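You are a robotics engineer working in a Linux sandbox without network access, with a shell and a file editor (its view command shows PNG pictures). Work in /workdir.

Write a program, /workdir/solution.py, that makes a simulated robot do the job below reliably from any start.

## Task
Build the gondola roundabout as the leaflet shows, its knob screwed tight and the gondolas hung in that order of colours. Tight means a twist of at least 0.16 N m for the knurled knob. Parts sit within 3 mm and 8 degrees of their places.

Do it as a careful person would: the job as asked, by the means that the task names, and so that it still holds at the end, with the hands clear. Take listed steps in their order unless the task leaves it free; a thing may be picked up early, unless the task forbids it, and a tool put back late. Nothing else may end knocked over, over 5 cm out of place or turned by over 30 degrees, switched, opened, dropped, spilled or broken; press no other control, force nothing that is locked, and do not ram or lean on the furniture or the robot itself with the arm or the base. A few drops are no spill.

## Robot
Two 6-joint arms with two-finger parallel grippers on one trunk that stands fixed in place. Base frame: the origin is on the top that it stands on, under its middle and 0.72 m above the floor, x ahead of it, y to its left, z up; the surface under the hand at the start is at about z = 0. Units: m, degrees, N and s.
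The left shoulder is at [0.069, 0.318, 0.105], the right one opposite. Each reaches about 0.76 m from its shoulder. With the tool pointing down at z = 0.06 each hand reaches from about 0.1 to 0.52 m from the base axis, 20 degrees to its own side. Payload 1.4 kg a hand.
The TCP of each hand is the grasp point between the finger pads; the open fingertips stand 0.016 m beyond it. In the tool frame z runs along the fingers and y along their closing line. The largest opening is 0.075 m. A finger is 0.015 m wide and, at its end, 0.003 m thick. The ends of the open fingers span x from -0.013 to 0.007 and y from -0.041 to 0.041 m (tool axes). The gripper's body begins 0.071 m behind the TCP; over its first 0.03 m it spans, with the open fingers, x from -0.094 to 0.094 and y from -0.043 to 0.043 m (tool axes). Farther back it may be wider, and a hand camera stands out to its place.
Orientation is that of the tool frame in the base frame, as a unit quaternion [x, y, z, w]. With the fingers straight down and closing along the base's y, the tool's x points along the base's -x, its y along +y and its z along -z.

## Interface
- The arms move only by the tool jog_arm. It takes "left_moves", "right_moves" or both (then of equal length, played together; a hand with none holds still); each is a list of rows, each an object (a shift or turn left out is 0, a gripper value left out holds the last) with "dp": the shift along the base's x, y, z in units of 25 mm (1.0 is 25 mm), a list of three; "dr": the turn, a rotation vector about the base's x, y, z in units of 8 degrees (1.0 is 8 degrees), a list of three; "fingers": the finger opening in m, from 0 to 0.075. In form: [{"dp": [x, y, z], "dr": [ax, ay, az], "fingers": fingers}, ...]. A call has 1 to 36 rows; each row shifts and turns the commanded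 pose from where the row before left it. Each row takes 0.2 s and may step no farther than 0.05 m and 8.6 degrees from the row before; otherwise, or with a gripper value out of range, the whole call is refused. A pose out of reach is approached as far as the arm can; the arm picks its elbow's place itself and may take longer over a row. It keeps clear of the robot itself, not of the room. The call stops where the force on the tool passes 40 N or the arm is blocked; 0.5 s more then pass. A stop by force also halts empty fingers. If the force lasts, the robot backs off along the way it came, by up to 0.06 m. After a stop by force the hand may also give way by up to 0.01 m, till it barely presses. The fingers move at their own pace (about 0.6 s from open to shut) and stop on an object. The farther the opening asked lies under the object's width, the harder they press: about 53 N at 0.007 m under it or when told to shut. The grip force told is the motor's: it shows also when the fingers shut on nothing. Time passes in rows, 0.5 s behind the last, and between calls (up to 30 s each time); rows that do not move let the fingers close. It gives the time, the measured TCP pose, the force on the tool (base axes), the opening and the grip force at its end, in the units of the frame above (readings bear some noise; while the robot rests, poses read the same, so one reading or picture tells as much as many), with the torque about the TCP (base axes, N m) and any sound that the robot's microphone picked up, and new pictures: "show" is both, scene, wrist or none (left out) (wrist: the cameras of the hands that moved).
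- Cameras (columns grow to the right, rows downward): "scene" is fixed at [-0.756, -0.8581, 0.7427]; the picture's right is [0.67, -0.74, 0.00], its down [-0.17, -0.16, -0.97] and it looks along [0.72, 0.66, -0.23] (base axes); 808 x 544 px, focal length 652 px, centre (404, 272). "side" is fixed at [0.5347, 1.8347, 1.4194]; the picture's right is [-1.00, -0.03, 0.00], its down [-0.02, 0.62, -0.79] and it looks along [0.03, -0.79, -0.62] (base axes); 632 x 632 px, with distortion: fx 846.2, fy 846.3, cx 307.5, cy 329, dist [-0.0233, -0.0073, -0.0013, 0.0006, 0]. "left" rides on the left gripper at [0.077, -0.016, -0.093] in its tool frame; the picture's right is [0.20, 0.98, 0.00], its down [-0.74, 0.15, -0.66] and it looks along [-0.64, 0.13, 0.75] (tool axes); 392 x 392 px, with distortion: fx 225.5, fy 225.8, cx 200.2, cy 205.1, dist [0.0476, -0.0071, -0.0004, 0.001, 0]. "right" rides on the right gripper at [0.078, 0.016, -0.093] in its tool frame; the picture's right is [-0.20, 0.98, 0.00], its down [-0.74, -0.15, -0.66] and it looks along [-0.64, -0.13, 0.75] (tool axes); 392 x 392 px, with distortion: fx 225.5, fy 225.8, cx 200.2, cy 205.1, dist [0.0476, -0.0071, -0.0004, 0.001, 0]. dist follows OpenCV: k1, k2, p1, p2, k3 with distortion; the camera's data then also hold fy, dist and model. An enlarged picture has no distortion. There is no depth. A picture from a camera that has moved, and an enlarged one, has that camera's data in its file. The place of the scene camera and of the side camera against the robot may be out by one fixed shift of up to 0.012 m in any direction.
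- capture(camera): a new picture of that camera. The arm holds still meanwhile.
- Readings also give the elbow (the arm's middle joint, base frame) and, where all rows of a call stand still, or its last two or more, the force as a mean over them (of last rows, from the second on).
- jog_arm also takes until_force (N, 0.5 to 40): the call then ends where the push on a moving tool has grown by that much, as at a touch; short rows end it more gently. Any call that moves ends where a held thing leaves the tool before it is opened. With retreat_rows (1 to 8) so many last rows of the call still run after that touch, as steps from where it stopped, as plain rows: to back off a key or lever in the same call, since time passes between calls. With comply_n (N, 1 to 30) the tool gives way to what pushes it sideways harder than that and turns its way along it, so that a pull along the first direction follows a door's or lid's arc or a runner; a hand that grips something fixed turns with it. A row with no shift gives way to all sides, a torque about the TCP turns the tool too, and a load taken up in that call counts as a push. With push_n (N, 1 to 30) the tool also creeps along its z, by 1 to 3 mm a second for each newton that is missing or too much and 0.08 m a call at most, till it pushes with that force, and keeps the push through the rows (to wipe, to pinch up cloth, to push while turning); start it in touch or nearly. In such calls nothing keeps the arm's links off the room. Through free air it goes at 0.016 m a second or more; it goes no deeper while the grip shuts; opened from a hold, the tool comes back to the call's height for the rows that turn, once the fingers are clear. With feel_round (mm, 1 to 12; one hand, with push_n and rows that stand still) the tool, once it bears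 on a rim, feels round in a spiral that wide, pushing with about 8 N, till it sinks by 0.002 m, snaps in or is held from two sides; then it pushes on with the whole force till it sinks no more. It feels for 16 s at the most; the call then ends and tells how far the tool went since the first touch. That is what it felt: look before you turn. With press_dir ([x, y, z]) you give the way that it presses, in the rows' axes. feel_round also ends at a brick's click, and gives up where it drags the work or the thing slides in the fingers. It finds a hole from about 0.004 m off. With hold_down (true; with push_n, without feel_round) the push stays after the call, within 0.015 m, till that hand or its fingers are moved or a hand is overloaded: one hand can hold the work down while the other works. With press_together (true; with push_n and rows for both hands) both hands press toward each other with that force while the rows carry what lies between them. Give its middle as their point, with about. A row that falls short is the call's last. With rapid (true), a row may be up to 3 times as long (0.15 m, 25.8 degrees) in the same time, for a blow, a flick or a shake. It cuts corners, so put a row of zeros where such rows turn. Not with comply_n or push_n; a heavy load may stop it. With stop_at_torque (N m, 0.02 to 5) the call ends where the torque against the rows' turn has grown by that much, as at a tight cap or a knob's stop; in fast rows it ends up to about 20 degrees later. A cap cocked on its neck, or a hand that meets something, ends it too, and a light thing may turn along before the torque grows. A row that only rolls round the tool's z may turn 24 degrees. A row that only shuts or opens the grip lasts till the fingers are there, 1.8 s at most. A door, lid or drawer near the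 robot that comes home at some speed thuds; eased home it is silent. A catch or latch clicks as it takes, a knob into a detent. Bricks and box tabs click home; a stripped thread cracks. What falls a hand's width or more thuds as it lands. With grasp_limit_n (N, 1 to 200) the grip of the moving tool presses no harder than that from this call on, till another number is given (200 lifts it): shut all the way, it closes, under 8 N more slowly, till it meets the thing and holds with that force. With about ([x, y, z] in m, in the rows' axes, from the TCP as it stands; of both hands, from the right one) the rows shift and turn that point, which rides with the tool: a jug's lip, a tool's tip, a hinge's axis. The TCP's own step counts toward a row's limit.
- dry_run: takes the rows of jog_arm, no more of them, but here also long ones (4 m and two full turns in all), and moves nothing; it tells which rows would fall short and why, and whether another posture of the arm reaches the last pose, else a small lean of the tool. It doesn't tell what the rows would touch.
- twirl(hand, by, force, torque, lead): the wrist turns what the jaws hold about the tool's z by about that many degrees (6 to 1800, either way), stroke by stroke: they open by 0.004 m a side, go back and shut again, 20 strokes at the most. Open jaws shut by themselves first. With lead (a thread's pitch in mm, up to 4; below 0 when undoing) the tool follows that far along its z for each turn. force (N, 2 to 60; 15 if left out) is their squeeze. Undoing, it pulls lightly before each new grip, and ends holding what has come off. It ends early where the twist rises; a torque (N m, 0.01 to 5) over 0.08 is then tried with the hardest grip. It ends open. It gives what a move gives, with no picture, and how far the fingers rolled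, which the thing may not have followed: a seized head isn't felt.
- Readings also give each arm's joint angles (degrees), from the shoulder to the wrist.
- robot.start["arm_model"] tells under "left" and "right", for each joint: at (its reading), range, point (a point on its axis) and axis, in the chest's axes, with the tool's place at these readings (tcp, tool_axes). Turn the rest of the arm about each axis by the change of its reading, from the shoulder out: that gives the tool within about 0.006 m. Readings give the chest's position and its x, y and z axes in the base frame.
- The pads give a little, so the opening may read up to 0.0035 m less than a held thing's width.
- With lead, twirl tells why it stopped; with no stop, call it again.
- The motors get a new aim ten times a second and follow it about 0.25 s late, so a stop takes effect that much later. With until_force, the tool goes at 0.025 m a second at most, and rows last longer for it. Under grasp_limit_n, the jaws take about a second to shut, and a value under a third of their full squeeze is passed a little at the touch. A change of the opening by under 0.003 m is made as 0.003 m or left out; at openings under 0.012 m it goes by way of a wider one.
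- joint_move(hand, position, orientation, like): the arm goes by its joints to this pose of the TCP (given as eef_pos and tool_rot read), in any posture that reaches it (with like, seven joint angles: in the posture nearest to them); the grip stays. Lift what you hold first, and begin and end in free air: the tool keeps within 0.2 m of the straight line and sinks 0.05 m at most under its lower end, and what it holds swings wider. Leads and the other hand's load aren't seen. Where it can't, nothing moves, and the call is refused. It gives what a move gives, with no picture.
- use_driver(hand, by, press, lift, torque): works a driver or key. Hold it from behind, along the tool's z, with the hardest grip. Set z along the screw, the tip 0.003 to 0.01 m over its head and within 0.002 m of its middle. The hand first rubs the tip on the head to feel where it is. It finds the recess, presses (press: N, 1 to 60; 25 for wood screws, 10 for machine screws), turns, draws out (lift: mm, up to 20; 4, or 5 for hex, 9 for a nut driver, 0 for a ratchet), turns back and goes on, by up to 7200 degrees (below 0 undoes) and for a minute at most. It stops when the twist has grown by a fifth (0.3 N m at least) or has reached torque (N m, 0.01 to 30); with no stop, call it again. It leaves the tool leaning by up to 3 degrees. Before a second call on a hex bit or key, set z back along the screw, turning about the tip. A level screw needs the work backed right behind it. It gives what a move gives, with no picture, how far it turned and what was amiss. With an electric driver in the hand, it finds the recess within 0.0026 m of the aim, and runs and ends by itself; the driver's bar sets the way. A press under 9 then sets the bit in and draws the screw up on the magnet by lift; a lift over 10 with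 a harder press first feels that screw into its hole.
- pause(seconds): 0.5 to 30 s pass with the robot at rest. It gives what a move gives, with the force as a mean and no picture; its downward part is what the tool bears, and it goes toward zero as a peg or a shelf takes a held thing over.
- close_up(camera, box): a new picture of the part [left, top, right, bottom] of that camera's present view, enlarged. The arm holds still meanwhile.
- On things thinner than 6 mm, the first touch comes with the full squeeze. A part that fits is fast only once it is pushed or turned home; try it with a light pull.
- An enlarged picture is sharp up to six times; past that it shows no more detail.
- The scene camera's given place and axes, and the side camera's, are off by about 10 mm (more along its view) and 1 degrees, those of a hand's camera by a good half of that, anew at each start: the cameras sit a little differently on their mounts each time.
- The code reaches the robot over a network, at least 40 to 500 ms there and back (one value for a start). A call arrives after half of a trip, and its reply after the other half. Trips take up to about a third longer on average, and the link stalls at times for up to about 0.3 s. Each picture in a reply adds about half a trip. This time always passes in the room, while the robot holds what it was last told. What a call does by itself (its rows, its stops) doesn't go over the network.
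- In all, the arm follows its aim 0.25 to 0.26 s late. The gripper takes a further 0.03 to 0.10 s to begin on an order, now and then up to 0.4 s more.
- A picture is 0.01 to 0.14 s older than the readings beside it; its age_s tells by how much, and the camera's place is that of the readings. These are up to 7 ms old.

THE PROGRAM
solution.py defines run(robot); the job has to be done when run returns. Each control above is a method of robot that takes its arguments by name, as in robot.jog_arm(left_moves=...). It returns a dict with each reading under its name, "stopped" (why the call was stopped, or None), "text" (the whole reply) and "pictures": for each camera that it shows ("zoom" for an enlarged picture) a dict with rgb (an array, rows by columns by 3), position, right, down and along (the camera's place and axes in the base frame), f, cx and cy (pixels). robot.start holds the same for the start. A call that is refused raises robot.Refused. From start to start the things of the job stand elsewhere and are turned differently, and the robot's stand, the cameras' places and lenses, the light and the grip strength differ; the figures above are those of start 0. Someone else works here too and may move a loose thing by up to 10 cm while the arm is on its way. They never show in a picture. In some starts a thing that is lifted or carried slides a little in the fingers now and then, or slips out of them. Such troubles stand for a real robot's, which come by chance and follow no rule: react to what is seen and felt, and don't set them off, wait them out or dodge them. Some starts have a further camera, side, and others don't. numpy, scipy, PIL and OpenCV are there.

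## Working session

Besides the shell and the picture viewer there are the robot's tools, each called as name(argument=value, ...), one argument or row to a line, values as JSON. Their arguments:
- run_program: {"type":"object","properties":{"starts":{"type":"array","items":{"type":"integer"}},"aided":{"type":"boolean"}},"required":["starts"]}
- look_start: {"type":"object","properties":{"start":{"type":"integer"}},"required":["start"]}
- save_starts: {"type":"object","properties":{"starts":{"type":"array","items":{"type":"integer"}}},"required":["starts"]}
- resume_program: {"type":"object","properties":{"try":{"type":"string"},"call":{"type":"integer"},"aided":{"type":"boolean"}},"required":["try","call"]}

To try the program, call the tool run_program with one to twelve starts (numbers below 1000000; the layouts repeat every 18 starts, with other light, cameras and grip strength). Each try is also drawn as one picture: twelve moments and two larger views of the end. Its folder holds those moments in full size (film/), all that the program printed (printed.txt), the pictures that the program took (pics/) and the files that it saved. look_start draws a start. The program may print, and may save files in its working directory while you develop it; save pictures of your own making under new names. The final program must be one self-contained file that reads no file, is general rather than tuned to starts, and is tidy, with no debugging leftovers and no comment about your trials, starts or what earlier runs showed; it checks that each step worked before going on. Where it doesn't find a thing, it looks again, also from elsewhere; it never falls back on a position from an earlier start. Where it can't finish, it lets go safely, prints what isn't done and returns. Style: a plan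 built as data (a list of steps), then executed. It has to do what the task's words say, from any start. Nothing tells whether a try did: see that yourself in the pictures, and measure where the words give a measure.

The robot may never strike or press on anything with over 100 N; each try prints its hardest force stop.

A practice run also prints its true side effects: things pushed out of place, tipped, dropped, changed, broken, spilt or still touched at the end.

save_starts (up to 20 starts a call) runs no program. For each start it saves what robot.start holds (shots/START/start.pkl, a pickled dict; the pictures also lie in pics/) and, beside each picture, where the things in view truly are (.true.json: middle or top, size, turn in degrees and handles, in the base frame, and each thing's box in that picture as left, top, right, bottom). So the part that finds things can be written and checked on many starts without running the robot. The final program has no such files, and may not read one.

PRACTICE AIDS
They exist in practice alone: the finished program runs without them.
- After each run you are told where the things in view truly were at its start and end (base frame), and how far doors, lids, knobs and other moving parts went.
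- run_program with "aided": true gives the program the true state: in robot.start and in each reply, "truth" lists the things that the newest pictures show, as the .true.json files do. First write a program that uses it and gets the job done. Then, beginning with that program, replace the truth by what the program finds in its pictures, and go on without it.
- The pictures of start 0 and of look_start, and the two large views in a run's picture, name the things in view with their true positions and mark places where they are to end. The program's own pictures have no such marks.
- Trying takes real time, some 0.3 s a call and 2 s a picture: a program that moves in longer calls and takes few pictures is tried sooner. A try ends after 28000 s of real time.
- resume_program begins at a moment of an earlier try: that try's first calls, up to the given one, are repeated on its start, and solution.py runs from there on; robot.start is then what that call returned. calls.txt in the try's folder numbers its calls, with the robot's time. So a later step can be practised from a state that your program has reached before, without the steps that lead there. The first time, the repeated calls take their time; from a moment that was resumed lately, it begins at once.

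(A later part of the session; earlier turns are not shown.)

```bash
cd /workdir && cat src/e_fitting.py && sed -n 1,292p src/f_finding.py | head -c 16000
```

```text
# ---------------------------------------------------------------- finding shapes in pictures

NEUTRAL = 0.25
LINEAR_LIGHT = np.linspace(0, 1, 256, dtype=np.float32) ** 2.2
OPPONENTS = np.array([(16, 34, 6), (40, -60, 20), (20, 40, -60)], np.float32)


@lru_cache(8)
def gradients(view):
    """The gradients of lightness and tint along x and y, in units of the picture's grain."""
    light = cv2.GaussianBlur(cv2.LUT(view.rgb, LINEAR_LIGHT), (0, 0), 0.9)
    gain = (cv2.dilate(light, np.ones((7, 7))) + 0.01) ** -0.55
    dx, dy = (cv2.transform(cv2.Scharr(light, -1, *order, scale=1 / 32) * gain, OPPONENTS) for order in ((1, 0), (0, 1)))
    grain = 0.35 + 2 * float(np.percentile(norm(dx[::3, ::3]), 35))
    return dx / grain, dy / grain


def edge_strength(across, along):
    """0 to 1, from the gradient's size across an expected edge and along it."""
    excess = np.maximum(across - 1.5 * along, 0)
    return excess ** 2 / (excess ** 2 + 1.0)


def as_evidence(view, likeness):
    """A map from 0 to 1 as hundredths over NEUTRAL; hidden pixels tell nothing."""
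    return ((likeness - NEUTRAL) * 100 * view.clear).astype(np.int8)


@lru_cache(24)
def edge_maps(view, blur):
    """For eight directions, the evidence of an edge of that direction at or near each pixel."""
    dx, dy = gradients(view)
    xx, xy, yy = (np.einsum("ijk,ijk->ij", a, b) for a, b in ((dx, dx), (dx, dy), (dy, dy)))
    sizes = [np.sqrt(np.abs(xx * c * c + 2 * xy * c * s + yy * s * s)) for c, s, _ in heading(np.arange(8) * 22.5).tolist()]
    maps = []
    for k, across in enumerate(sizes):
        crest = across >= 1.05 * cv2.GaussianBlur(across, (0, 0), 1.5)
        strength = edge_strength(across, sizes[k - 4]) * crest
        strength = cv2.dilate(strength, cv2.getStructuringElement(cv2.MORPH_ELLIPSE, (2 * blur + 1,) * 2))
        maps.append(as_evidence(view, cv2.GaussianBlur(strength, (0, 0), 0.5 + 0.6 * blur)))
    return maps


@lru_cache(100)
def colour_map(view, colour):
    """The evidence that each pixel has a colour of COLOURS."""
    hsv = cv2.cvtColor(cv2.GaussianBlur(view.rgb, (0, 0), 0.7), cv2.COLOR_RGB2HSV_FULL)
    low, high = np.transpose(COLOURS[colour])
    away = np.arange(256)[:, None] * (360 / 256, 1 / 255, 1 / 255) - (low + high) / 2
    off = np.maximum(np.abs(wrap(away)) - (high - low) / 2, 0) / (4.0, 0.07, 0.08)
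    hue, saturation, value = cv2.split(cv2.LUT(hsv, np.exp(-off[None] ** 2 / 2).astype(np.float32)))
    glare = 0.7 * (view.rgb[..., 1] > 240) * (colour in ("wood", "brass", "cream"))
    return as_evidence(view, np.maximum(hue * saturation * value, glare))


def eye_in(pose, view):
    return apply(inverse(pose), view.pose[:3, 3])


def hidden(view, points, others):
    """Which points lie behind the camera or behind one of the other (shape, pose) pairs."""
    eye = view.pose[:3, 3]
    behind = view.depth(points) < 0.02
    for shape, pose in others:
        near = ~behind & (norm(np.cross(unit(points - eye), apply(pose, shape.middle) - eye)) < shape.reach)
        if near.any():
            behind[near] = shape.hides(apply(inverse(pose), points[near]), eye_in(pose, view))
    return behind


def unhidden(view, points, others):
    seen = view.shows(view.project(points), 3)
    seen[seen] = ~hidden(view, points[seen], others)
    return seen


def edge_marks(view, shape, pose, count):
    """Outline points of a shape with their pixels, the normals there, weights and play."""
    points, runs, weights, play = shape.outline(eye_in(pose, view), count)
    pixels = view.project(apply(pose, points))
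    along = unit(view.project(apply(pose, points + runs * MM)) - pixels)
    return points, pixels, np.c_[-along[:, 1], along[:, 0]], weights, play


def direction_bins(normals):
    return np.round(np.arctan2(normals[:, 1], normals[:, 0]) / (math.pi / 8)).astype(int) % 8


def slide(view, shape, pose, shifts, others=(), blur=0):
    """How well the shape matches the picture when it is moved by each of these shifts."""
    middle = apply(pose, shape.middle)
    offsets = view.project(middle + shifts) - view.project(middle)
    span = int(min(np.abs(offsets).max() + 2, 160))
    points, pixels, normals, weights, _ = edge_marks(view, shape, pose, 110 + 200 * (shape.reach * view.scale(middle) > 220))
    skin, colours = shape.skin(eye_in(pose, view), 30)
    edges = edge_maps(view, blur)
    groups = ((points, pixels, [edges[k] for k in direction_bins(normals)], weights),
              (skin, view.project(apply(pose, skin)), [colour_map(view, c) for c in colours], np.ones(len(skin))))
    scores = []
    for points, pixels, images, weights in groups:
        total = np.zeros((2 * span + 1,) * 2, np.float32)
        for k in np.flatnonzero(~hidden(view, apply(pose, points), others)):
            low = pixels[k].round().astype(int) - span
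            (u0, v0), (u1, v1) = np.maximum(low, 0), np.minimum(low + len(total), view.size)
            if u0 < u1 and v0 < v1:
                total[v0 - low[1]:v1 - low[1], u0 - low[0]:u1 - low[0]] += (
                    np.float32(weights[k]) * images[k][v0:v1, u0:u1])
        scores.append(NEUTRAL + total / (100 * max(weights.sum(), 1e-6)))
    return sample(scores[0] * (0.25 + 0.75 * scores[1]), offsets + span)


@dataclass
class Edges:
    """Edges found in one picture: for outline points, a pixel and the normal of the edge there."""
    view: View
    points: np.ndarray
    pixels: np.ndarray
    normals: np.ndarray
    strength: np.ndarray
    weights: np.ndarray
    noise: np.ndarray
    trust: np.ndarray = None

    def misses(self, pose):
        """In units of the expected noise."""
        return ((self.view.project(apply(pose, self.points)) - self.pixels) * self.normals).sum(1) / self.noise

    def weigh(self, pose):
        """Trusts each edge by how well it agrees with this pose."""
        self.trust = 0.5 * np.sqrt(self.weights * self.strength) / (1 + (self.misses(pose) / 1.5) ** 2)
        return self

    def equations(self, pose, centre):
        """Weighted misses, and their slopes with a shift of the shape and a turn about centre."""
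        misses = self.misses(pose)
        slopes = np.transpose([self.misses(shift(step) @ pose) - misses for step in np.eye(3) * 1e-5]) / 1e-5
        levers = apply(pose, self.points) - centre
        return np.c_[slopes, np.radians(np.cross(levers, slopes))] * self.trust[:, None], misses * self.trust


def find_edges(view, shape, pose, tolerance, others=(), count=300):
    """Takes for each outline point the likeliest edge across it, within about tolerance (m)."""
    marks = edge_marks(view, shape, pose, count)
    seen = unhidden(view, apply(pose, marks[0]), others)
    points, pixels, normals, weights, play = (values[seen] for values in marks)
    if not len(points):
        return Edges(view, points, pixels, normals, weights, weights, play)
    noise = np.clip(np.hypot(tolerance, play) * view.focal[0] / view.depth(apply(pose, points)), 0.6, 16)
    steps = np.arange(-int(2.5 * noise.max()) - 2, int(2.5 * noise.max()) + 3)
    lines = pixels[:, None] + steps[:, None] * normals[:, None]
    dx, dy = (sample(g, lines) for g in gradients(view))
    nx, ny = normals[:, 0, None, None], normals[:, 1, None, None]
    across = norm(dx * nx + dy * ny)
    strength = edge_strength(across, norm(dy * nx - dx * ny)) * view.shows(lines)
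    before, here, after = across[:, :-2], across[:, 1:-1], across[:, 2:]
    strength = strength[:, 1:-1] * (here > before) * (here >= after)
    best = (strength * here ** 0.3 * np.exp(-0.5 * (steps[1:-1] / (1.5 * noise[:, None])) ** 2)).argmax(1)
    pick = np.arange(len(best)), best
    curve = np.minimum(before[pick] - 2 * here[pick] + after[pick], -1e-6)
    offset = steps[1:-1][best] + np.clip(0.5 * (before[pick] - after[pick]) / curve, -0.5, 0.5)
    return Edges(view, points, pixels + offset[:, None] * normals, normals, strength[pick], weights, noise)


@dataclass
class Fit:
    pose: np.ndarray
    edges: float       # share of the visible outline that was found
    weakest: float     # the same in the picture that agrees least
    colour: float      # share of the visible surface that has its colour
    shown: float       # how many whole outlines the pictures show between them
    found: list

    @property
    def score(self):
        return self.edges * (0.25 + 0.75 * self.colour) * min(1.0, self.shown / 0.3)


def spin_lock(shape, pose):
    """A stiffness that keeps a round shape from spinning about its own axis while it is fitted."""
    axis = np.r_[0, 0, 0, pose[:3, 2]]
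    return np.outer(axis, axis) * (0.0 if shape.period else 1e4)


def fit(views, shape, pose, spread, others=(), prior=None, tolerance=1.2 * MM, count=300, rounds=5):
    """Refines a pose on the edges in these pictures.

    spread tells how far it may be from the prior: along x, y, z (m) and about them (degrees).
    """
    prior = pose if prior is None else prior
    stiffness, middle = 1 / np.array(spread, float) ** 2, shift(shape.middle)
    for width in np.geomspace(tolerance, 0.15 * MM, rounds):
        found = [find_edges(view, shape, pose, width, others, count) for view in views]
        for _ in range(2):
            matrix = np.diag(stiffness) + spin_lock(shape, pose)
            pull = stiffness * np.concatenate(difference(prior @ middle, pose @ middle))
            for edges in found:
                slopes, misses = edges.weigh(pose).equations(pose, apply(pose, shape.middle))
                matrix, pull = matrix + slopes.T @ slopes, pull + slopes.T @ misses
            step = -np.linalg.solve(matrix, pull)
            pose = moved(pose @ middle, step[:3], step[3:]) @ inverse(middle)
    return rate(shape, pose, found, others, count)


def rate(shape, pose, found, others, count):
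    hits = np.array([(e.weights * e.strength * (np.abs(e.misses(pose)) < 2)).sum() for e in found])
    marks = np.array([e.weights.sum() for e in found])
    likeness = []
    for view in (edges.view for edges in found):
        skin, colours = shape.skin(eye_in(pose, view), 40)
        seen = unhidden(view, apply(pose, skin), others)
        pixels = view.project(apply(pose, skin[seen])).round().astype(int)
        likeness += [NEUTRAL + colour_map(view, c)[v, u] / 100 for c, (u, v) in zip(colours[seen], pixels)]
    return Fit(pose, hits.sum() / max(marks.sum(), 1.0), np.min((hits + 5) / (marks + 10), initial=1.0),
               float(np.mean(likeness)) if likeness else 0.0, sum(len(e.points) for e in found) / count, found)


def fit_together(views, shapes, poses, spreads, others, tolerance):
    """Fits several shapes at once, while each camera may shift across its view. Returns a Fit for each."""
    poses, counts = list(poses), [260 if shape.reach < 0.06 else 800 for shape in shapes]
    stiffness = 1 / np.r_[np.ravel(spreads), [MM] * 2 * len(views)] ** 2
    change, first = np.zeros(len(stiffness)), 6 * len(shapes)

    def rest(number):
        return [pair for k, pair in enumerate(zip(shapes, poses)) if k != number] + others

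    for width in np.geomspace(tolerance, 0.15 * MM, 6):
        found = [[find_edges(view, shape, poses[k], width, rest(k), counts[k]) for view in views]
                 for k, shape in enumerate(shapes)]
        for _ in range(2):
            matrix, pull = np.diag(stiffness), stiffness * change
            for (k, shape), (v, view) in itertools.product(enumerate(shapes), enumerate(views)):
                own, misses = found[k][v].weigh(poses[k]).equations(poses[k], apply(poses[k], shape.middle))
                slopes = np.c_[own, -own[:, :3] @ view.pose[:3, :2]]
                used = np.r_[6 * k + np.arange(6), first + 2 * v + np.arange(2)]
                matrix[np.ix_(used, used)] += slopes.T @ slopes
                pull[used] += slopes.T @ misses
            step = -np.linalg.solve(matrix, pull)
            change += step
            poses = [moved(pose @ shift(shape.middle), *own) @ shift(-shape.middle)
                     for shape, pose, own in zip(shapes, poses, step[:first].reshape(-1, 2, 3))]
            for view, across in zip(views, step[first:].reshape(-1, 2)):
                view.pose = moved(view.pose, view.pose[:3, :2] @ across)
    return [rate(shape, poses[k], found[k], rest(k), counts[k]) for k, shape in enumerate(shapes)]


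# ---------------------------------------------------------------- calibration

VIEW_SPREAD = np.array([0.7 * MM] * 3 + [0.15] * 3)
RESTING = np.array([0.02, 0.02, 0.2 * MM, 0.1, 0.1, 10.0])


def camera_slopes(view):
    """How the camera shifts and turns with each calibration value."""
    kin, values, columns = view.kin, view.kin.calibration, []
    for step in np.diag(ARM_SPREAD) * 1e-3:
        kin.set_calibration(values + step)
        columns.append(np.concatenate(difference(view.pose, kin.camera(view.q))) / step.sum())
    kin.set_calibration(values)
    return np.transpose(columns)


def calibrate(kins, sightings, rounds):
    """Adjusts the arms' calibration and the things' poses to the (thing, Edges) pairs together."""
    things = list(dict.fromkeys(thing for thing, _ in sightings))
    views = list(dict.fromkeys(edges.view for _, edges in sightings))
    spreads = {**dict.fromkeys(kins, ARM_SPREAD), **dict.fromkeys(views, VIEW_SPREAD),
               **dict.fromkeys(things, RESTING)}
    spread = np.concatenate(list(spreads.values()))
    columns = dict(zip(spreads, np.split(np.arange(len(spread)), np.cumsum([len(s) for s in spreads.values()]))))
    priors = {thing: thing.pose for thing in things}
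    for _ in range(rounds):
        now = np.zeros(len(spread))
        for kin in kins:
            now[columns[kin]] = kin.calibration
        for thing in things:
            now[columns[thing]] = np.concatenate(difference(priors[thing], thing.pose))
        matrix, pull = np.diag(spread ** -2.0), now / spread ** 2
        for view in views:
            view.place()
        by_arm = {view: camera_slopes(view) for view in views}
        for thing, edges in sightings:
            view = edges.view
            own, misses = edges.equations(thing.pose, thing.pose[:3, 3])
            camera = -edges.equations(thing.pose, view.pose[:3, 3])[0]
            slopes = np.c_[own, camera, camera @ by_arm[view]]
            used = np.r_[columns[thing], columns[view], columns[view.kin]]
            matrix[np.ix_(used, used)] += slopes.T @ slopes
            pull[used] += slopes.T @ misses
        step = -np.linalg.solve(matrix, pull)
        for kin in kins:
            kin.set_calibration(kin.calibration + step[columns[kin]])
        for thing in things:
            thing.pose = moved(thing.pose, *step[columns[thing]].reshape(2, 3))
        for view in views:
            view.pose = moved(view.kin.camera(view.q), *step[columns[view]].reshape(2, 3))


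# ---------------------------------------------------------------- finding things on the table

CELL = 5 * MM
TABLE_GRID = np.stack(np.meshgrid(np.arange(-0.2, 0.75, CELL), np.arange(-0.7, 0.95, CELL), 0.0,
                                  indexing="ij"), -1)[:, :, 0]


def colour_at(views, colour, points):
    """How far the pictures agree that these points have a colour."""
    total, count = np.zeros(points.shape[:-1]), np.full(points.shape[:-1], 0.3)
    for view in views:
        distance = norm(points - view.pose[:3, 3])
        near = (distance < 0.65) & (view.depth(points) > 0.6 * distance)
        if near.any():
            pixels = view.project(points[near])
            shown = view.shows(pixels)
            total[near] += shown * sample(colour_map(view, colour).astype(np.float32) / 100 + NEUTRAL, pixels)
            count[near] += shown
    return total / count


def blobs(heat, radius, count):
    """The places of the strongest spots of about this radius in a map over TABLE_GRID; NaN is unknown."""
    known = np.isfinite(heat).astype(float)
    inner, outer = (cv2.GaussianBlur(np.nan_to_num(heat), (0, 0), size) / (cv2.GaussianBlur(known, (0, 0), size) + 0.1)
                    for size in (0.6 * radius / CELL, 1.5 * radius / CELL))
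    spots = (inner - 0.9 * outer) * known
    peaks = (spots == ndimage.maximum_filter(spots, int(2 * radius / CELL) | 1)) & (spots > max(0.02, 0.3 * spots.max()))
    return TABLE_GRID[peaks][np.argsort(-spots[peaks])[:count]]


def level_shifts(radius, step):
    steps = np.arange(-radius, radius + step / 2, step)
    shifts = np.array(list(itertools.product(steps, steps, [0.0])))
    return shifts[norm(shifts) <= radius]


def best_slide(views, shape, poses, shifts, others=(), blur=0):
    """Of these poses, each moved by each of the shifts, the one that matches best: its score and itself."""
    scores = np.mean([[slide(view, shape, pose, shifts, others, blur) for pose in poses] for view in views], 0)
    which, where = np.unravel_index(scores.argmax(), scores.shape)
    return scores.max(), shift(shifts[where]) @ poses[which]


def slide_across(view, shape, poses, reach, others=()):
    """For each pose, the best match with a picture when it is shifted across the line of sight, and that shift."""
    shifts = level_shifts(reach, reach / 16) @ view.pose[:3, :3].T
    blur = int(np.clip(0.8 * MM * view.scale(apply(poses[0], shape.middle)), 1, 4))
    scores = np.array([slide(view, shape, pose, shifts, others, blur) for pose in poses]) * (1 - 0.15 * norm(shifts) / reach)
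    return scores.max(1), shifts[scores.argmax(1)]


def best_views(views, centre, radius, count):
    """The pictures that show most of this ball, and show it largest."""
    rim = centre + np.r_[np.eye(3), -np.eye(3), np.zeros((1, 3))] * radius
    worth = [((view.shows(view.project(rim)) & (view.depth(rim) > 0.03)).mean() - 0.5) * view.focal[0]
             / norm(centre - view.pose[:3, 3]) for view in views]
    return [views[k] for k in np.argsort(worth)[::-1][:count] if worth[k] > 0]


def fit_alone(view, shape, poses, others=()):
    """Fits a large shape in one picture whose camera may be some degrees off."""
    eye, pose = view.pose[:3, 3], poses[0]
    for degrees in (10, 3):
        ray = apply(pose, shape.middle) - eye
        reach = math.radians(degrees) * norm(ray)
        slid = best_slide([view], shape, poses, level_shifts(reach, reach / 24) @ view.pose[:3, :3].T, others, blur=3)[1]
        by = slid[:3, 3] - pose[:3, 3]
        swivel = pose_of(eye, np.degrees(np.cross(unit(ray), unit(ray + by)))) @ shift(-eye)
        found = fit([view], shape, swivel @ shift(-by) @ slid, (0.02, 0.02, 0.02, 2, 2, 4), others, tolerance=6 * MM, rounds=7)
        pose = found.pose
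        poses = pose @ turn(2, [-3, 0, 3])
        if found.edges > 0.7:
            break
    return found


def locate_base(views):
    shape, level = KINDS["base"].shape, TRAY_TOP * MM

    def ring_colours(view, pose):
        rim = heading(np.arange(0, 360, 45)) * 8.5
        return sum(sample(colour_map(view, colour).astype(np.float32), view.project(
            apply(pose, (rim + (x * SOCKET_OFFSET, y * SOCKET_OFFSET, PLATE_TOP)) * MM))).mean()
            for x, y, colour in SOCKETS.values())

    best = []
    for place in blobs(colour_at(views, "white", TABLE_GRID + UP * (level + PLATE_TOP * MM)), 0.1, 4) + UP * level:
        fits = [fit_alone(view, shape, upright(place, np.arange(-45, 45, 6)))
                for view in best_views(views, place, 0.07, 3)]
        best = max(best, fits, key=lambda group: sum(f.score for f in group))
    if not best or max(f.score for f in best) < 0.5:
        raise Trouble("the base was not found")
    clearest = max(best, key=lambda f: f.score * f.shown)
    pose = max(clearest.pose @ turn(2, np.arange(0, 360, 90)), key=lambda p: ring_colours(clearest.found[0].view, p))
    return upright([*np.median([f.pose[:2, 3] for f in best if f.score > 0.5], 0), level], bearing(pose[:3, 0]))


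def sight_base(views, base):
    """The base's edges in each of the pictures that show it well."""
    fits = [fit_alone(view, base.kind.shape, base.pose @ turn(2, np.arange(-8, 9, 4)))
            for view in best_views(views, base.pose[:3, 3], 0.05, len(views))]
    return [(base, f.found[0]) for f in fits if f.score > 0.5 and f.shown > 0.35]


def locate_fingers(kin, views):
    """Finds where the camera sits on the tool, from the open fingers that all its pictures show."""
    faces = []
    for rings in (finger_rings(side, WIDE)[:3] for side in (-1, 1)):
        faces += [Face(rings[0], "dark")] + [Face(np.array([low[k - 1], low[k], high[k], high[k - 1]]), "dark")
                                             for high, low in zip(rings, rings[1:]) for k in range(4)]
    shape, view = Shape(faces, 360), copy.copy(views[0])
    shape.painted[:] = False
    view.rgb, view.pose = np.mean([v.rgb for v in views], 0).astype(np.uint8), kin.told_mount
    view.clear = np.ones_like(view.clear)
    shifts = level_shifts(20 * MM, 0.5 * MM) @ view.pose[:3, :3].T
    poses = [shift(view.pose[:3, 2] * depth * MM) for depth in range(-20, 21, 2)]
    pose = best_slide([view], shape, poses, shifts, blur=1)[1]
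    for _ in range(2):
        found = fit([view], shape, pose, (0.01, 0.01, 0.01, 0.4, 0.4, 0.4), prior=np.eye(4), tolerance=0.8 * MM)
        pose = found.pose
    debug("fingers", kin.side, found.score, difference(np.eye(4), pose))  # dev
    if found.edges < 0.4:
        raise Trouble(f"the {kin.side} camera does not show its fingers")
    kin.camera_in_tool = inverse(pose) @ kin.told_mount
    kin.unshift()


def locate_tray(views, base):
    """Finds the tray on which the base stands."""
    shape, others = KINDS["tray"].shape, [(base.kind.shape, base.pose)]
    pose = upright(base.pose[:3, 3])
    return fit(views, shape, pose, (0.02, 0.02, 0.1 * MM, 0.01, 0.01, 1), others, tolerance=6 * MM, count=900).pose


def locate_leaflet(views, tray, others):
    """Finds the leaflet, which stands somewhere along the tray's far side."""
    shape = KINDS["leaflet"].shape
    poses = tray.pose @ shift(np.array([(TRAY_X[1] + 46, y, -TRAY_TOP) for y in range(-330, 330, 20)]) * MM)
    pose = best_slide(views, shape, poses, level_shifts(12 * MM, 2 * MM), others, blur=1)[1]
    found = fit(views, shape, pose, (4 * MM, 0.01, 0.5 * MM, 0.05, 0.05, 1), others, tolerance=3 * MM, count=400)
    debug("leaflet", found.edges, found.colour, dmm(tray.pose, found.pose), dmm(pose, found.pose))  # dev
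    if found.edges < 0.3:
        raise Trouble("the leaflet was not found")
    return found.pose


STANDING = (0.02, 0.02, 1.5 * MM, 1, 1, 20)
LYING = (0.02, 0.02, 3 * MM, 8, 8, 20)
TUMBLED = (0.02, 0.02, 0.02, 15, 15, 20)
LIKELY = 0.27    # the least score of a fit that is believed


def resting_poses(kind, place, levels, manner):
    """The poses in which a part may rest with its colour over this place."""
    if manner == "standing":
        poses = turn(2, np.arange(0, kind.shape.period or 1, min(30, 600 / kind.radius)))
    elif manner == "lying" and kind.lying:
        poses = raised(turn(2, np.arange(0, 360, 18)) @ turn(1, kind.lying[0]), kind.lying[1] * MM)
    elif manner == "leaning" and len(levels) > 1 and not kind.shape.period:
        poses, levels = turn(2, np.arange(0, 360, 45)) @ turn(1, min(450 / kind.radius, 25)), [0.7 * max(levels)]
    else:
        return []
    poses = np.concatenate([raised(poses, level) for level in levels])
    return shift((place - apply(poses, kind.spot)) * LEVEL) @ poses


def guesses(room, kind, views, cells):
    """Yields fits of a kind of part at likely places among these cells, the cheaply found ones first."""
    others, floor = room.shapes(), TABLE_GRID[cells] + np.outer(room.level(TABLE_GRID[cells]), UP)

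    def heat_at(height):
        heat = np.full(cells.shape, np.nan)
        heat[cells] = colour_at(views, kind.colour, floor + UP * height)
        return heat

    def fits(places, manner, reach, view_count):
        slid = []
        for place in places:
            levels = np.unique(room.level(place + heading(np.arange(0, 360, 45)) * min(kind.radius, 30) * MM))
            poses = resting_poses(kind, place, levels, manner)
            near = best_views(views, place + kind.spot, 0.7 * kind.shape.reach, 5)
            if len(poses) and len(near) > 1:
                slid.append((*best_slide(near[:view_count], kind.shape, poses, level_shifts(reach, 1.2 * MM), others, 1), near))
        for _, pose, near in sorted(slid, key=lambda entry: -entry[0])[:3]:
            yield fit(near, kind.shape, pose, STANDING if manner == "standing" else LYING, others, tolerance=2 * MM, count=150)

    radius, heat = min(kind.radius, 60) * MM, heat_at(kind.spot[2])
    yield from fits(blobs(heat, radius, 5), "standing", 0.016 + radius / 4, 4)
    yield from fits(blobs(heat_at(min(radius, 0.02)), radius, 3), "lying", 0.016, 3)
    yield from fits(blobs(heat, radius, 5), "leaning", 0.016, 3)
    step = max(7, round(kind.radius * MM / CELL))
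    tiles = TABLE_GRID[::step, ::step][ndimage.maximum_filter(np.nan_to_num(heat), step)[::step, ::step] > 0.4]
    swept = list(fits(tiles, "standing", 0.75 * step * CELL, 2))
    yield from swept
    yield from fits([found.pose[:3, 3] * LEVEL for found in swept], "leaning", 0.016, 3)


def locate_part(room, kind, views, cells):
    """The best fit of a kind of part on the free ones among these cells of TABLE_GRID, or None."""
    best = None
    spots = TABLE_GRID + np.multiply.outer(room.level(TABLE_GRID).clip(TRAY_TOP * MM), UP) + kind.spot
    for found in guesses(room, kind, views, cells & room.vacant(spots)):
        if found.score > (best.score if best else 0.5 * LIKELY) and room.has_space(kind, found.pose):
            best = found
            if best.score > kind.sure:
                break
    return best


def fit_tumbled(room, kind, views, place):
    """The best fit of a part that may have any attitude, with its colour about at this place; or None."""
    shape, others, near = kind.shape, room.shapes(), best_views(views, place, 0.7 * kind.shape.reach, 5)
    if len(near) < 2:
        return None
    tilts = np.degrees(np.arccos(np.linspace(1, 0.5 if shape.reach > 0.06 else -1, 130)))
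    spins = np.arange(0, shape.period or 1, min(45, 700 / kind.radius))
    attitudes = (turn(2, 137.5 * np.arange(len(tilts))) @ turn(1, tilts) @ turn(2, spins[:, None])).reshape(-1, 4, 4)
    shifts = np.concatenate([level_shifts(0.018, 2 * MM) + UP * up for up in np.arange(-16, 17, 2) * MM])
    slid = [best_slide(near[:3], shape, [pose], shifts, others, 2) for pose in shift(place) @ attitudes @ shift(-kind.spot)]
    fits = [fit(near, shape, pose, TUMBLED, others, tolerance=3 * MM, count=150, rounds=7)
            for _, pose in sorted(slid, key=lambda entry: -entry[0])[:12]]
    return max((found for found in fits if room.has_space(kind, found.pose)), key=lambda found: found.score, default=None)


def locate_tumbled(room, kind, views, cells):
    """As locate_part, for a part that may lean against other things or lie on them."""
    best = None
    for height in (0.02, 0.045, 0.07, 0.095, 0.17):
        spots = TABLE_GRID + UP * height
        heat = np.where(cells & room.vacant(spots), colour_at(views, kind.colour, spots), np.nan)
        for place in blobs(heat, min(kind.radius, 60) * MM, 2):
            found = fit_tumbled(room, kind, views, place + UP * height)
            if found and found.score > (best.score if best else 0.5 * LIKELY):
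                best = found
        if best and best.score > kind.sure:
            break
    return best
```

```bash
cd /workdir && sed -n 1,60p src/d_parts.py && cat dev/sub.py && cat dev/t24.py && cat dev/lib.py | head -60
```

```text
# ---------------------------------------------------------------- the parts (lengths in mm)

COLOURS = {  # hue, saturation, value
    "red": ((-10, 10), (0.55, 1), (0.22, 1)),
    "orange": ((15, 27), (0.77, 1), (0.35, 1)),
    "yellow": ((36, 52), (0.7, 1), (0.32, 1)),
    "green": ((72, 135), (0.35, 0.75), (0.12, 0.8)),
    "blue": ((212, 238), (0.42, 0.85), (0.16, 0.8)),
    "purple": ((275, 315), (0.36, 0.75), (0.16, 0.8)),
    "brown": ((14, 23), (0.42, 0.75), (0.18, 0.56)),
    "wood": ((27, 36), (0.38, 0.68), (0.3, 1)),
    "brass": ((33, 48), (0.68, 1), (0.28, 1)),
    "cream": ((26, 46), (0.18, 0.37), (0.35, 1)),
    "white": ((0, 360), (0, 0.2), (0.6, 1)),
    "grey": ((-10, 60), (0.04, 0.25), (0.12, 0.58)),
    "dark": ((0, 360), (0, 1), (0, 0.3)),
    "felt": ((0, 360), (0, 0.25), (0.2, 0.55)),
    "steel": ((0, 360), (0, 0.65), (0, 1)),
    "any": ((0, 360), (0, 1), (0, 1)),
}


@dataclass
class Solid:
    """A cylinder or a box that has to be kept clear of."""
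    pose: np.ndarray
    half: np.ndarray
    round: bool

    def at(self, pose):
        return Solid(pose @ self.pose, self.half, self.round)

    @property
    def corners(self):
        return apply(self.pose, np.array(list(itertools.product((-1, 1), repeat=3))) * self.half)

    def distances(self, points):
        local = np.abs((points - self.pose[:3, 3]) @ self.pose[:3, :3])
        if self.round:
            local[:, 0], local[:, 1] = np.hypot(local[:, 0], local[:, 1]), -1.0
        over = local - self.half
        return norm(np.maximum(over, 0)) + np.minimum(over.max(1), 0)


def drum(radius, bottom, top, centre=(0, 0)):
    return Solid(shift(np.array([*centre, (bottom + top) / 2]) * MM),
                 np.array([radius, radius, (top - bottom) / 2]) * MM, True)


def box(xs, ys, zs, yaw=0.0):
    ends = np.array([xs, ys, zs]) * MM
    return Solid(turn(2, yaw) @ shift(ends.mean(1)), np.ptp(ends, axis=1) / 2, False)


@dataclass(eq=False)
class Kind:
    """A kind of thing. Its frame stands in the middle of its foot, z up."""
    shape: Shape
    colour: str
    solids: list
def sub(f,a,b):
    import glob
    f=glob.glob(f'/workdir/src/{f}_*.py')[0] if len(f)==1 else f
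    s=open(f).read();assert s.count(a)==1,(f,s.count(a),a);open(f,'w').write(s.replace(a,b))
def between(f,a,b,new):
    import glob
    f=glob.glob(f'/workdir/src/{f}_*.py')[0] if len(f)==1 else f
    s=open(f).read();assert s.count(a)==1,(f,s.count(a),a);i=s.index(a);j=s.index(b,i+1) if b else len(s);open(f,'w').write(s[:i]+new+s[j:])
# t24.py pkl... : draw sight / measure pickles
from lib import *
ims=[]
for p in sys.argv[1:]:
    p=glob.glob('/workdir/runs/'+p+'*.pkl');p=[x for x in p if 'step' not in x][0];o=load(p);name=p.split('/')[-1][:-4].split('_',2)[2].replace('_',' ').rstrip(' 12');sh=KINDS[name].shape
    if 'sight' in p:
        v,pose,f=o;ims.append(draw(v,[(sh,f)],1))
    else:
        views,tool,lit,mark,(found,beside,vs)=o
        for v in vs: ims.append(draw(v,[(sh,found.pose),(mark.shape,beside.pose)],1,300))
S=int(os.environ.get('S',480));ims=[cv2.resize(i,(S,S),interpolation=cv2.INTER_AREA) for i in ims];W=int(os.environ.get('W',3))
while len(ims)%W and len(ims)>W: ims.append(ims[0]*0)
cv2.imwrite('m.png',np.vstack([np.hstack(ims[i:i+W]) for i in range(0,len(ims),W)])[...,::-1])
import glob,pickle,sys,os,json,time
os.environ.setdefault('OPENBLAS_NUM_THREADS','1')
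sys.path.insert(0,'/workdir/dev')
for _f in sorted(glob.glob('/workdir/src/*.py')): exec(compile(open(_f).read(),_f,'exec'),globals())
for _f in ('keys','harness'): exec(compile(open(f'/workdir/dev/{_f}.py').read(),f'/workdir/dev/{_f}.py','exec'),globals())
from mont import mont
def load_survey(run):
    s=int(run.split('start')[-1]); st=pickle.load(open(f'/workdir/shots/{s}/start.pkl','rb'))
    kins={h:Kinematics(h,st) for h in ('left','right')}
    D=[pickle.load(open(f,'rb')) for f in sorted(glob.glob(run+'/c[lr]*.pkl'))]
    for h,k in kins.items():
        Ms=[inverse(pose_of(d[h+'_eef_pos'],Rotation.from_quat(d[h+'_tool_rot']).as_rotvec(degrees=True)))@camera_pose(d['pic']) for d in D if d['cam']==h]
        k.told_mount=moved(k.told_mount,*np.median([difference(k.told_mount,m) for m in Ms],0));k.set_calibration(np.zeros(20));k.camera_in_tool=k.told_mount
    V=[View(d['pic'],kins[d['cam']],d[d['cam']+'_opening']) for d in D]
    for v in V: v.hide_own_gripper(.012)
    T={}
    for d in D:
        for t in d['truth'] or []: T[(t['name'],tuple(np.round(t['centre'],2)))]=t
    return kins,V,list(T.values())
def draw(v,items,S=2,n=500):
    im=cv2.resize(v.rgb,None,fx=S,fy=S,interpolation=cv2.INTER_CUBIC)
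    for sh,pose in items:
        m=edge_marks(v,sh,pose,n)
        for p in m[1][v.shows(m[1])&(v.depth(apply(pose,m[0]))>.02)]:
            u,w=((p+.5)*S-.5).round().astype(int);im[w,u]=(0,255,255)
    return im
def basecal(s):
    kins,V,T=load_survey(f'/workdir/runs/008_start{s}')
    pose,found=locate_base(V,.009);base=Thing('base',KINDS['base'],pose)
    calibrate(list(kins.values()),[(base,e) for e in found],4)
    for tol in (.003,.001,.0002):
        S=[(base,find_edges(v,base.kind.shape,base.pose,tol,count=500).weigh(base.pose)) for v in V];S=[x for x in S if len(x[1].points)>50]
        calibrate(list(kins.values()),S,2)
    return kins,V,T,base
def ortho(V,frame,z=0,xr=(-.35,.45),yr=(-.85,.7),res=.001):
    G=np.stack(np.meshgrid(np.arange(xr[1],xr[0],-res),np.arange(yr[1],yr[0],-res),z,indexing='ij'),-1)[:,:,0];X=apply(frame,G)
    best=np.zeros(X.shape[:2]);im=np.zeros(X.shape,np.uint8)
    for v in V:
        p=v.project(X);r=X-v.pose[:3,3];w=v.shows(p)*(v.depth(X)>.6*norm(r))*(-unit(r)[...,2]);m=w>best;im[m]=sample(v.rgb,p)[m];best=np.maximum(best,w)
    for x in np.arange(np.ceil(xr[0]*10+.01)/10,xr[1],.1):
        u=int(round((xr[1]-x)/res));im[u,::4]=255;cv2.putText(im,'%.1f'%x,(0,u),0,.4,(255,255,0))
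    for y in np.arange(np.ceil(yr[0]*10+.01)/10,yr[1],.1):
        u=int(round((yr[1]-y)/res));im[::4,u]=255;cv2.putText(im,'%.1f'%y,(u,10),0,.4,(255,255,0))
    return im
def truth(s):
    T={}
    for f in glob.glob(f'/workdir/shots/{s%18}/pics/*.true.json'):
        for t in json.load(open(f))['things']: T[(t['name'],tuple(np.round(t['centre'],2)))]=t
    return list(T.values())
TN={'roundabout base':'base','toy fir':'fir','red slalom flag':'red flag','blue slalom flag':'blue flag','station house':'house','station roof':'roof','long mast sleeve':'long sleeve','short mast sleeve':'short sleeve','bearing ring':'ring','lift wheel':'wheel'}
def true_things(s):
    out=[]
    for t in truth(s):
        n=TN.get(t['name'],t['name'])
        if n in KINDS and t['tilt']<2: out.append(Thing(n,KINDS[n],upright([*t['centre'][:2],t['foot_top_z'][0]],t['yaw']+(0 if n=='wheel' else 90))))
    return out
def cal_errors(V,s):
    E={'left':[],'right':[]};TT=true_things(s)
    for t in TT:
        if t.name in('base','wheel'):continue
```

```bash
cd /workdir && cat src/h_arm.py
```

```text
# ---------------------------------------------------------------- moving an arm

LEVERS = np.array([6.5, 6.5, 6, 4, 3, 2.5]) * MM   # about how far a degree of each joint moves the hand
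BERTH = 16 * MM                                    # kept round the arm in free air
SLACK = 3.0
# A joint stands still while its command lies within a band round it, which widens with its load.
BAND = np.array([0.3, 0.25, 0.25, 0.6, 0.65, 0.68])
BAND_PER_LOAD = np.array([0.105, 0.105, 0.105, 0.55, 0.55, 0.55])
BAND_MIDDLE = np.array([0, -0.05, -0.12, 0, 0, 0])
# A command of one row moves it by a share of what exceeds a threshold, which also grows with its load.
PULSE = np.array([0.6, 0.8, 0.75, 0.6, 0.9, 0.9])
PULSE_PER_LOAD = np.array([0, 0.14, 0.14, 0.9, 0.9, 0.9])
PULSE_SHARE = np.array([0.9, 0.9, 0.9, 0.5, 0.36, 0.45])


def travel(one, other):
    return norm((one - other) * LEVERS)


def batches(items, size):
    return [items[first:first + size] for first in range(0, len(items), size)]


def eased(count):
    return (1 - np.cos(np.linspace(0, math.pi, count + 1)[1:])) / 2


class RouteSearch:
    """Grows trees of free straight joint moves from both ends of a way, until they meet."""

    def __init__(self, arm, goal, berth):
        self.arm, self.ends, self.berth = arm, np.array([arm.q, goal]), berth
        self.end_gaps = arm.clearance(self.ends) - 1.5 * MM
        self.slack = min(SLACK, arm.kin.slack(self.ends).min() - 0.5)

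    def march(self, start, target):
        """The target if the move there is free, else the posture up to which it is."""
        q = np.linspace(start, target, int(travel(start, target) / (0.6 * self.berth)) + 3)
        needed = np.minimum((self.end_gaps + 0.15 * travel(q[:, None], self.ends)).min(1), self.berth)
        free = (self.arm.clearance(q) >= needed) & (self.arm.kin.slack(q) >= self.slack)
        return target if free.all() else q[max(free.argmin() - 2, 0)]

    def grow(self, tree, target):
        """Lengthens the nearest branch, a list of postures, toward the target."""
        branch = min(tree, key=lambda postures: travel(postures[-1], target))
        tree.append(branch + [self.march(branch[-1], target)])
        return tree[-1]

    def connect(self, tries):
        arm, (start, goal), trees = self.arm, self.ends, [[[end]] for end in self.ends]
        target = goal
        for number in range(tries):
            one = self.grow(trees[number % 2], target)
            other = self.grow(trees[1 - number % 2], one[-1])
            if other[-1] is one[-1]:
                return (one + other[-2::-1])[::1 - 2 * (number % 2)]
            target = start + np.clip(arm.random.uniform(-0.3, 1.3), 0, 1) * (goal - start)
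            upward = (arm.home - target) * (0, 1, 1, 0.5, 0.5, 0.3)
            target += arm.random.uniform(0.2, 1) * (upward + arm.random.normal(0, min(10 + number / 2, 35), 6))
            target[4] = np.clip(target[4], -70, 70)
        return None

    def straighten(self, route):
        """Cuts the corners of a route as far as that is free."""
        for _ in range(2):
            rest = [q for a, b in zip(route, route[1:]) for q in np.linspace(a, b, int(travel(a, b) / 0.1) + 2)[1:]]
            route = route[:1]
            while rest:
                reached = next((k for k in range(len(rest) - 1, 0, -1) if self.march(route[0], rest[k]) is rest[k]), 0)
                route, rest = [rest[reached]] + route, rest[reached + 1:]
        return route


class Arm:
    """Moves one arm without touching anything, and takes pictures with its camera."""

    def __init__(self, robot, room, side):
        self.robot, self.room, self.side = robot, room, side
        self.kin = Kinematics(side, robot.start)
        self.lens = View(robot.start["pictures"][side], self.kin)
        self.other = self.load = self.load_in_tool = None
        self.way_in = []     # poses by which the tool came in between things
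        self.shunned = []    # postures in which something went wrong
        self.random = np.random.default_rng(0)
        self.home = np.array([25.0 * self.kin.sign, -20, 72, 78, 0, 0])
        self.read(robot.start)
        self.aim, self.adrift = self.q, True
        self.lead, self.stickiness = np.zeros(6), np.zeros((6, 2))
        self.lookouts = self.random.uniform((-125, -60, 35, -50, -62, -110), (125, 75, 160, 83, 62, 110), (70000, 6))
        self.place_lookouts()
        room.kins.append(self.kin)

    def place_lookouts(self):
        """Keeps those of the sampled postures that bring the camera over the table."""
        cameras = np.concatenate([self.kin.camera(some) for some in np.array_split(self.lookouts, 20)])
        keep = (cameras[:, 2, 3] > 0.07) & (cameras[:, 2, 3] < 0.55) & (cameras[:, 2, 2] < 0.5) & (cameras[:, 0, 3] > -0.1)
        keep &= self.kin.slack(self.lookouts) > SLACK
        self.lookouts, self.cameras = self.lookouts[keep], cameras[keep].astype(np.float32)

    def read(self, reply):
        self.reply = reply
        told, solved = self.kin.joints_of(reply[f"{self.side}_joint angles"]), self.kin.flange_joints(self.kin.flange_read(reply))
        self.q = (told + solved) / 2 if norm(told - solved) < 2 else told
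        self.opening, self.torque = max(reply[f"{self.side}_opening"], 0.0), reply[f"{self.side}_torque"]

    @property
    def tool(self):
        return self.kin.tool(self.q)

    # -------- keeping clear

    def hand(self):
        """The hand as it is, with its load: balls in the tool frame."""
        load = placed(self.load_in_tool, self.load.kind.balls) if self.load else np.zeros((0, 4))
        return np.r_[hand_balls(self.kin, self.opening), load]

    def body(self, q, hand=None):
        return np.concatenate([link_balls(self.kin, q), placed(self.kin.tool(q), self.hand() if hand is None else hand)], -2)

    def clearance(self, q, hand=None, ignore=(), alone=False):
        """The least gap at each of these postures; alone takes the other arm to be at home."""
        hand = self.hand() if hand is None else hand
        body = self.body(q, hand)[..., 3:, :]
        may_graze = GRAZE * (body[..., 3] < 4 * MM)
        return np.min([gaps_to(self.room.obstacles(ignore) + [self.room.unseen], body).min(-1),
                       (gaps_to(self.room.floor(), body) + may_graze).min(-1), guard_gap(self.kin, q, hand) + 2 * MM,
                       gap_between(body, self.other.body(self.other.home if alone else self.other.q)) - 25 * MM], 0)

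    def aversion(self, q):
        """Up to 1 for each shunned posture that these postures are like."""
        return sum((np.exp(-(travel(q, shunned) / 0.1) ** 2) for shunned in self.shunned), np.zeros(q.shape[:-1]))

    def route(self, goal):
        """Postures that lead to the goal by straight joint moves; None if there is no way."""
        for berth, tries in ((1.6 * BERTH, 30), (BERTH, 120), (0.6 * BERTH, 200)):
            search = RouteSearch(self, goal, berth)
            route = search.connect(tries)
            if route:
                return search.straighten(route)[1:]
        return None

    # -------- moving

    def play(self, aims, fingers=None, **options):
        """Commands these postures, one to a row. Tells whether all rows were played."""
        rows = []
        _G["aims"] = np.array([self.aim, *aims])  # dev
        for aim in aims:
            by, rotvec = difference(self.kin.flange(self.aim), self.kin.flange(aim))
            count = int(max(norm(by) / 0.049, norm(rotvec) / 8.5)) + 1
            row = {"dp": (by / 0.025 / count).tolist(), "dr": (rotvec / 8 / count).tolist()}
            rows += [row if fingers is None else {**row, "fingers": float(fingers)}] * count
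            self.aim = aim
        for batch in batches(rows, 36):
            self.read(self.robot.jog_arm(**{f"{self.side}_moves": batch}, **options))
            if self.load and (self.opening < 3 * MM or "left the tool" in str(self.reply["stopped"])):
                debug("lost", self.reply["stopped"], self.opening, self.tool[:3, 3])  # dev
                lost, self.load = self.load, None
                self.regain_aim()
                raise Trouble(f"the {lost.name} slipped out of the {self.side} hand")
            hindrance = self.reply["stopped"] or next((key for key in self.reply if "out of reach" in key), None)
            if hindrance:
                debug("hindered", self.reply["stopped"], self.reply.get(hindrance), travel(self.q, self.aim))  # dev
                stopped = self.reply["stopped"] or travel(self.q, self.aim) > 0.02
                self.regain_aim()
                if stopped and "stop_at_torque" not in options:
                    raise Trouble(f"the {self.side} arm was stopped: {hindrance}")
                return False
        return True

    def relax(self):
        """Commands the joints to where they are, so that the hand stops pressing."""
        self.lead = np.zeros(6)
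        self.play([self.q + BAND_MIDDLE] * 2)

    def glide(self, path, rest=2, friction=1.0, **options):
        """Follows these postures, each joint led by as much as its friction takes."""
        path = np.array(path)
        ahead = np.diff(np.r_[[self.q], path], axis=0)
        way = np.tanh(ahead / np.maximum(np.abs(ahead).max(1, keepdims=True), 1e-6) * np.abs(ahead).sum(0).max() / 0.12)
        leads = friction * way * (BAND + BAND_PER_LOAD * np.abs(self.kin.weight_torques(path))) / 2
        aims, self.lead = path + BAND_MIDDLE + leads, leads[-1]
        if np.abs(path[:, 0] - self.q[0]).max() < 0.06:
            aims[:, 0], self.lead[0] = self.aim[0], 0.0    # the yaw joint has backlash, so it is left alone
        return self.play(list(aims) + [aims[-1]] * rest, **options)

    def swing(self, goal, rest=0):
        """A straight move of the joints."""
        count = int(max(travel(self.q, goal) / (0.022 if self.load else 0.032), norm(goal - self.q) / 6.5)) + 2
        self.glide(self.q + np.outer(eased(count), goal - self.q), rest)

    def line(self, goal, speed=0.06, rest=2, partly=False):
        """A straight move of the tool to this pose; partly, it may end where the arm's reach does."""
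        start = self.tool
        by, rotvec = difference(start, goal)
        count = int(max(norm(by), norm(rotvec) * 2 * MM) / (0.2 * speed)) + 2
        path = self.kin.joints(np.array([moved(start, by * share, rotvec * share) for share in eased(count)]))
        able = np.cumprod(self.kin.slack(path) >= min(0.8, self.kin.slack(self.q) - 0.1), dtype=bool)
        if not (able.all() or partly):
            raise Trouble(f"the {self.side} arm cannot reach there")
        if able.any():
            self.glide(path[able], rest, friction=1.5)

    def back_out(self):
        """Withdraws the tool from between things, the way it came."""
        while self.way_in:
            pose = self.way_in.pop()
            self.line(pose, 0.025 if self.way_in else 0.045, rest=0, partly=True)

    def nudge(self, step):
        """Moves the joints by fractions of a degree, with a brief pulse, and learns how hard they stick."""
        start, way = self.q, np.sign(step) * (np.abs(step) * LEVERS > 0.12 * MM)
        which = np.arange(6), (way > 0).astype(int)
        rest = np.r_[self.aim[0] - self.lead[0], (start + BAND_MIDDLE)[1:]]
        threshold = PULSE + PULSE_PER_LOAD * np.abs(self.kin.weight_torques(start)) + self.stickiness[which]
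        self.lead = np.zeros(6)
        self.play([rest + way * (threshold + np.minimum(np.abs(step) / PULSE_SHARE, np.abs(step) + 1))] + [rest + step] * 2)
        short = way * (step - (self.q - start))
        self.stickiness[which] = np.clip(self.stickiness[which] + np.clip(0.5 * short / PULSE_SHARE, -0.15, 0.15), -0.4, 0.6)

    def settle(self, goal, point=PINCH, gauge=np.eye(3) / MM):
        """Nudges a point of the tool to where the goal pose has it. gauge turns a miss into shares of what is allowed."""
        weights = block_diag(gauge, 0.4 * MM * np.linalg.norm(gauge, 2) * np.eye(3))
        reluctance = np.diag([3.0, 6.0, 0.1, 0.1, 0.1]) * (MM * np.linalg.norm(gauge, 2)) ** 2
        for _ in range(6):
            miss = weights @ np.concatenate(difference(self.tool @ shift(point), goal @ shift(point)))
            if norm(miss[:3]) < 1 or self.adrift or guard_gap(self.kin, self.q, self.hand()) < 0.012:
                return
            slopes = weights @ self.kin.slopes(self.q, apply(self.kin.flange(self.q), point))[:, 1:]
            self.nudge(np.r_[0, np.linalg.solve(slopes.T @ slopes + reluctance, slopes.T @ miss)])

    def follow(self, route):
        self.regain_aim()
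        for via in route:
            self.swing(via, rest=2 * (via is route[-1]))

    def regain_aim(self):
        """The commanded pose drifts, and is unknown after a stop; an absolute move makes it known again."""
        flange = self.kin.flange(self.q)
        self.aim, self.lead, self.adrift = self.q, np.zeros(6), False
        try:
            self.read(self.robot.joint_move(hand=self.side, position=flange[:3, 3].tolist(),
                                            orientation=Rotation.from_matrix(flange[:3, :3]).as_quat().tolist(),
                                            like=list(self.reply[f"{self.side}_joint angles"])))
        except self.robot.Refused:
            self.adrift = True
        debug("regain", self.side, self.adrift, self.q - self.aim)  # dev

    def go(self, goal):
        """Moves through free air to this posture, and sends the other arm home if it is in the way."""
        crowded = self.clearance(goal) < min(BERTH, self.clearance(goal, alone=True))
        route = None if crowded else self.route(goal)
        if route is None:
            self.other.follow(self.other.route(self.other.home) or [self.other.q])
            route = self.route(goal)
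        if route is None:
            raise Trouble(f"the {self.side} arm finds no free way")
        self.follow(route)

    def set_fingers(self, opening, **options):
        self.play([self.aim], opening, **options)

    # -------- looking

    def sights(self, targets, radius):
        """Yields for each target the rays to it from all lookouts, and which of them have a ball there in the picture."""
        self.lens.opening = self.opening
        self.lens.place()
        self.lens.hide_own_gripper(3 * MM)
        window = cv2.distanceTransform(np.pad(self.lens.clear, 1), cv2.DIST_L2, 3)
        for target in targets:
            rays = np.float32(target) - self.cameras[:, :3, 3]
            local = np.einsum("ni,nij->nj", rays, self.cameras[:, :3, :3])
            room = sample(window, self.lens.project(apply(self.lens.pose, local)).clip(-9, 999) + 1)
            yield rays, (local[:, 2] > 0.08) & (room * local[:, 2] > 6 * local[:, 2] + radius * self.lens.focal[0])

    def vantages(self, costs, target, ignore, avoid):
        """Yields the lookouts that are free, with nothing between camera and target, cheapest first."""
        for batch in batches(np.argsort(costs)[:np.isfinite(costs).sum()], 100):
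            q = self.lookouts[batch]
            good = self.clearance(q) > 1.3 * BERTH
            if target is not None:
                sight = sight_lines(self.cameras[batch, :3, 3], target)
                good &= ((gaps_to(self.room.obstacles(ignore), sight).min(1) > 0)
                         & (gap_between(sight, link_balls(self.kin, q)) > 0) & (gap_between(sight[:, :-3], avoid[0]) > 0))
            yield from (posture for posture in q[good] if gap_between(self.body(posture), avoid).min() > 0.05)

    def go_to_lookout(self, costs, target=None, ignore=(), avoid=None):
        """Moves to the lookout that costs least; False if none will do. avoid holds postures of the other arm."""
        avoid = self.other.body(np.array([self.other.q]) if avoid is None else avoid)
        costs = costs + 0.2 * travel(self.lookouts, self.q) + self.aversion(self.lookouts)
        for posture in itertools.islice(self.vantages(costs, target, ignore, avoid), 4):
            route = self.route(posture)
            if route:
                self.follow(route)
                return True
        return False

    def face(self, targets, radius, dislike, **options):
        """Moves to a lookout that shows balls at all targets and has a free sight of the first. dislike rates the rays to it."""
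        rays, seen = zip(*self.sights(targets, radius))
        return self.go_to_lookout(np.where(np.all(seen, 0), dislike(rays[0]), np.inf), targets[0], **options)

    def look(self, target=None, radius=0.0):
        """A picture from the hand's camera: the whole, or enlarged round a ball."""
        if target is None:
            picture = self.robot.capture(camera=self.side)["pictures"][self.side]
        else:
            self.lens.pose = self.kin.camera(self.q)
            size = self.lens.size.min()
            half = int(np.clip(radius * self.lens.scale(target), size / 12 + 1, size / 2))
            low = (self.lens.project(target) - half).clip(0, size - 2 * half).round().astype(int)
            picture = self.robot.close_up(camera=self.side, box=[*low.tolist(), *(low + 2 * half).tolist()])["pictures"]["zoom"]
        view = View(picture, self.kin, self.opening)
        view.hide_own_gripper(1.2 * MM)
        other = self.other
        view.hide([apply(other.tool, block) for block in gripper_blocks(other.opening)],
                  2 * MM * view.focal[0] / norm(other.tool[:3, 3] - view.pose[:3, 3]))
        view.hide_balls(np.r_[link_balls(self.kin, self.q)[:len(UPPER_ARM_BALLS)],
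                              other.body(other.q, hand_balls(other.kin, 0)[:-2 * len(FINGER_BALLS)])])
        return view
```

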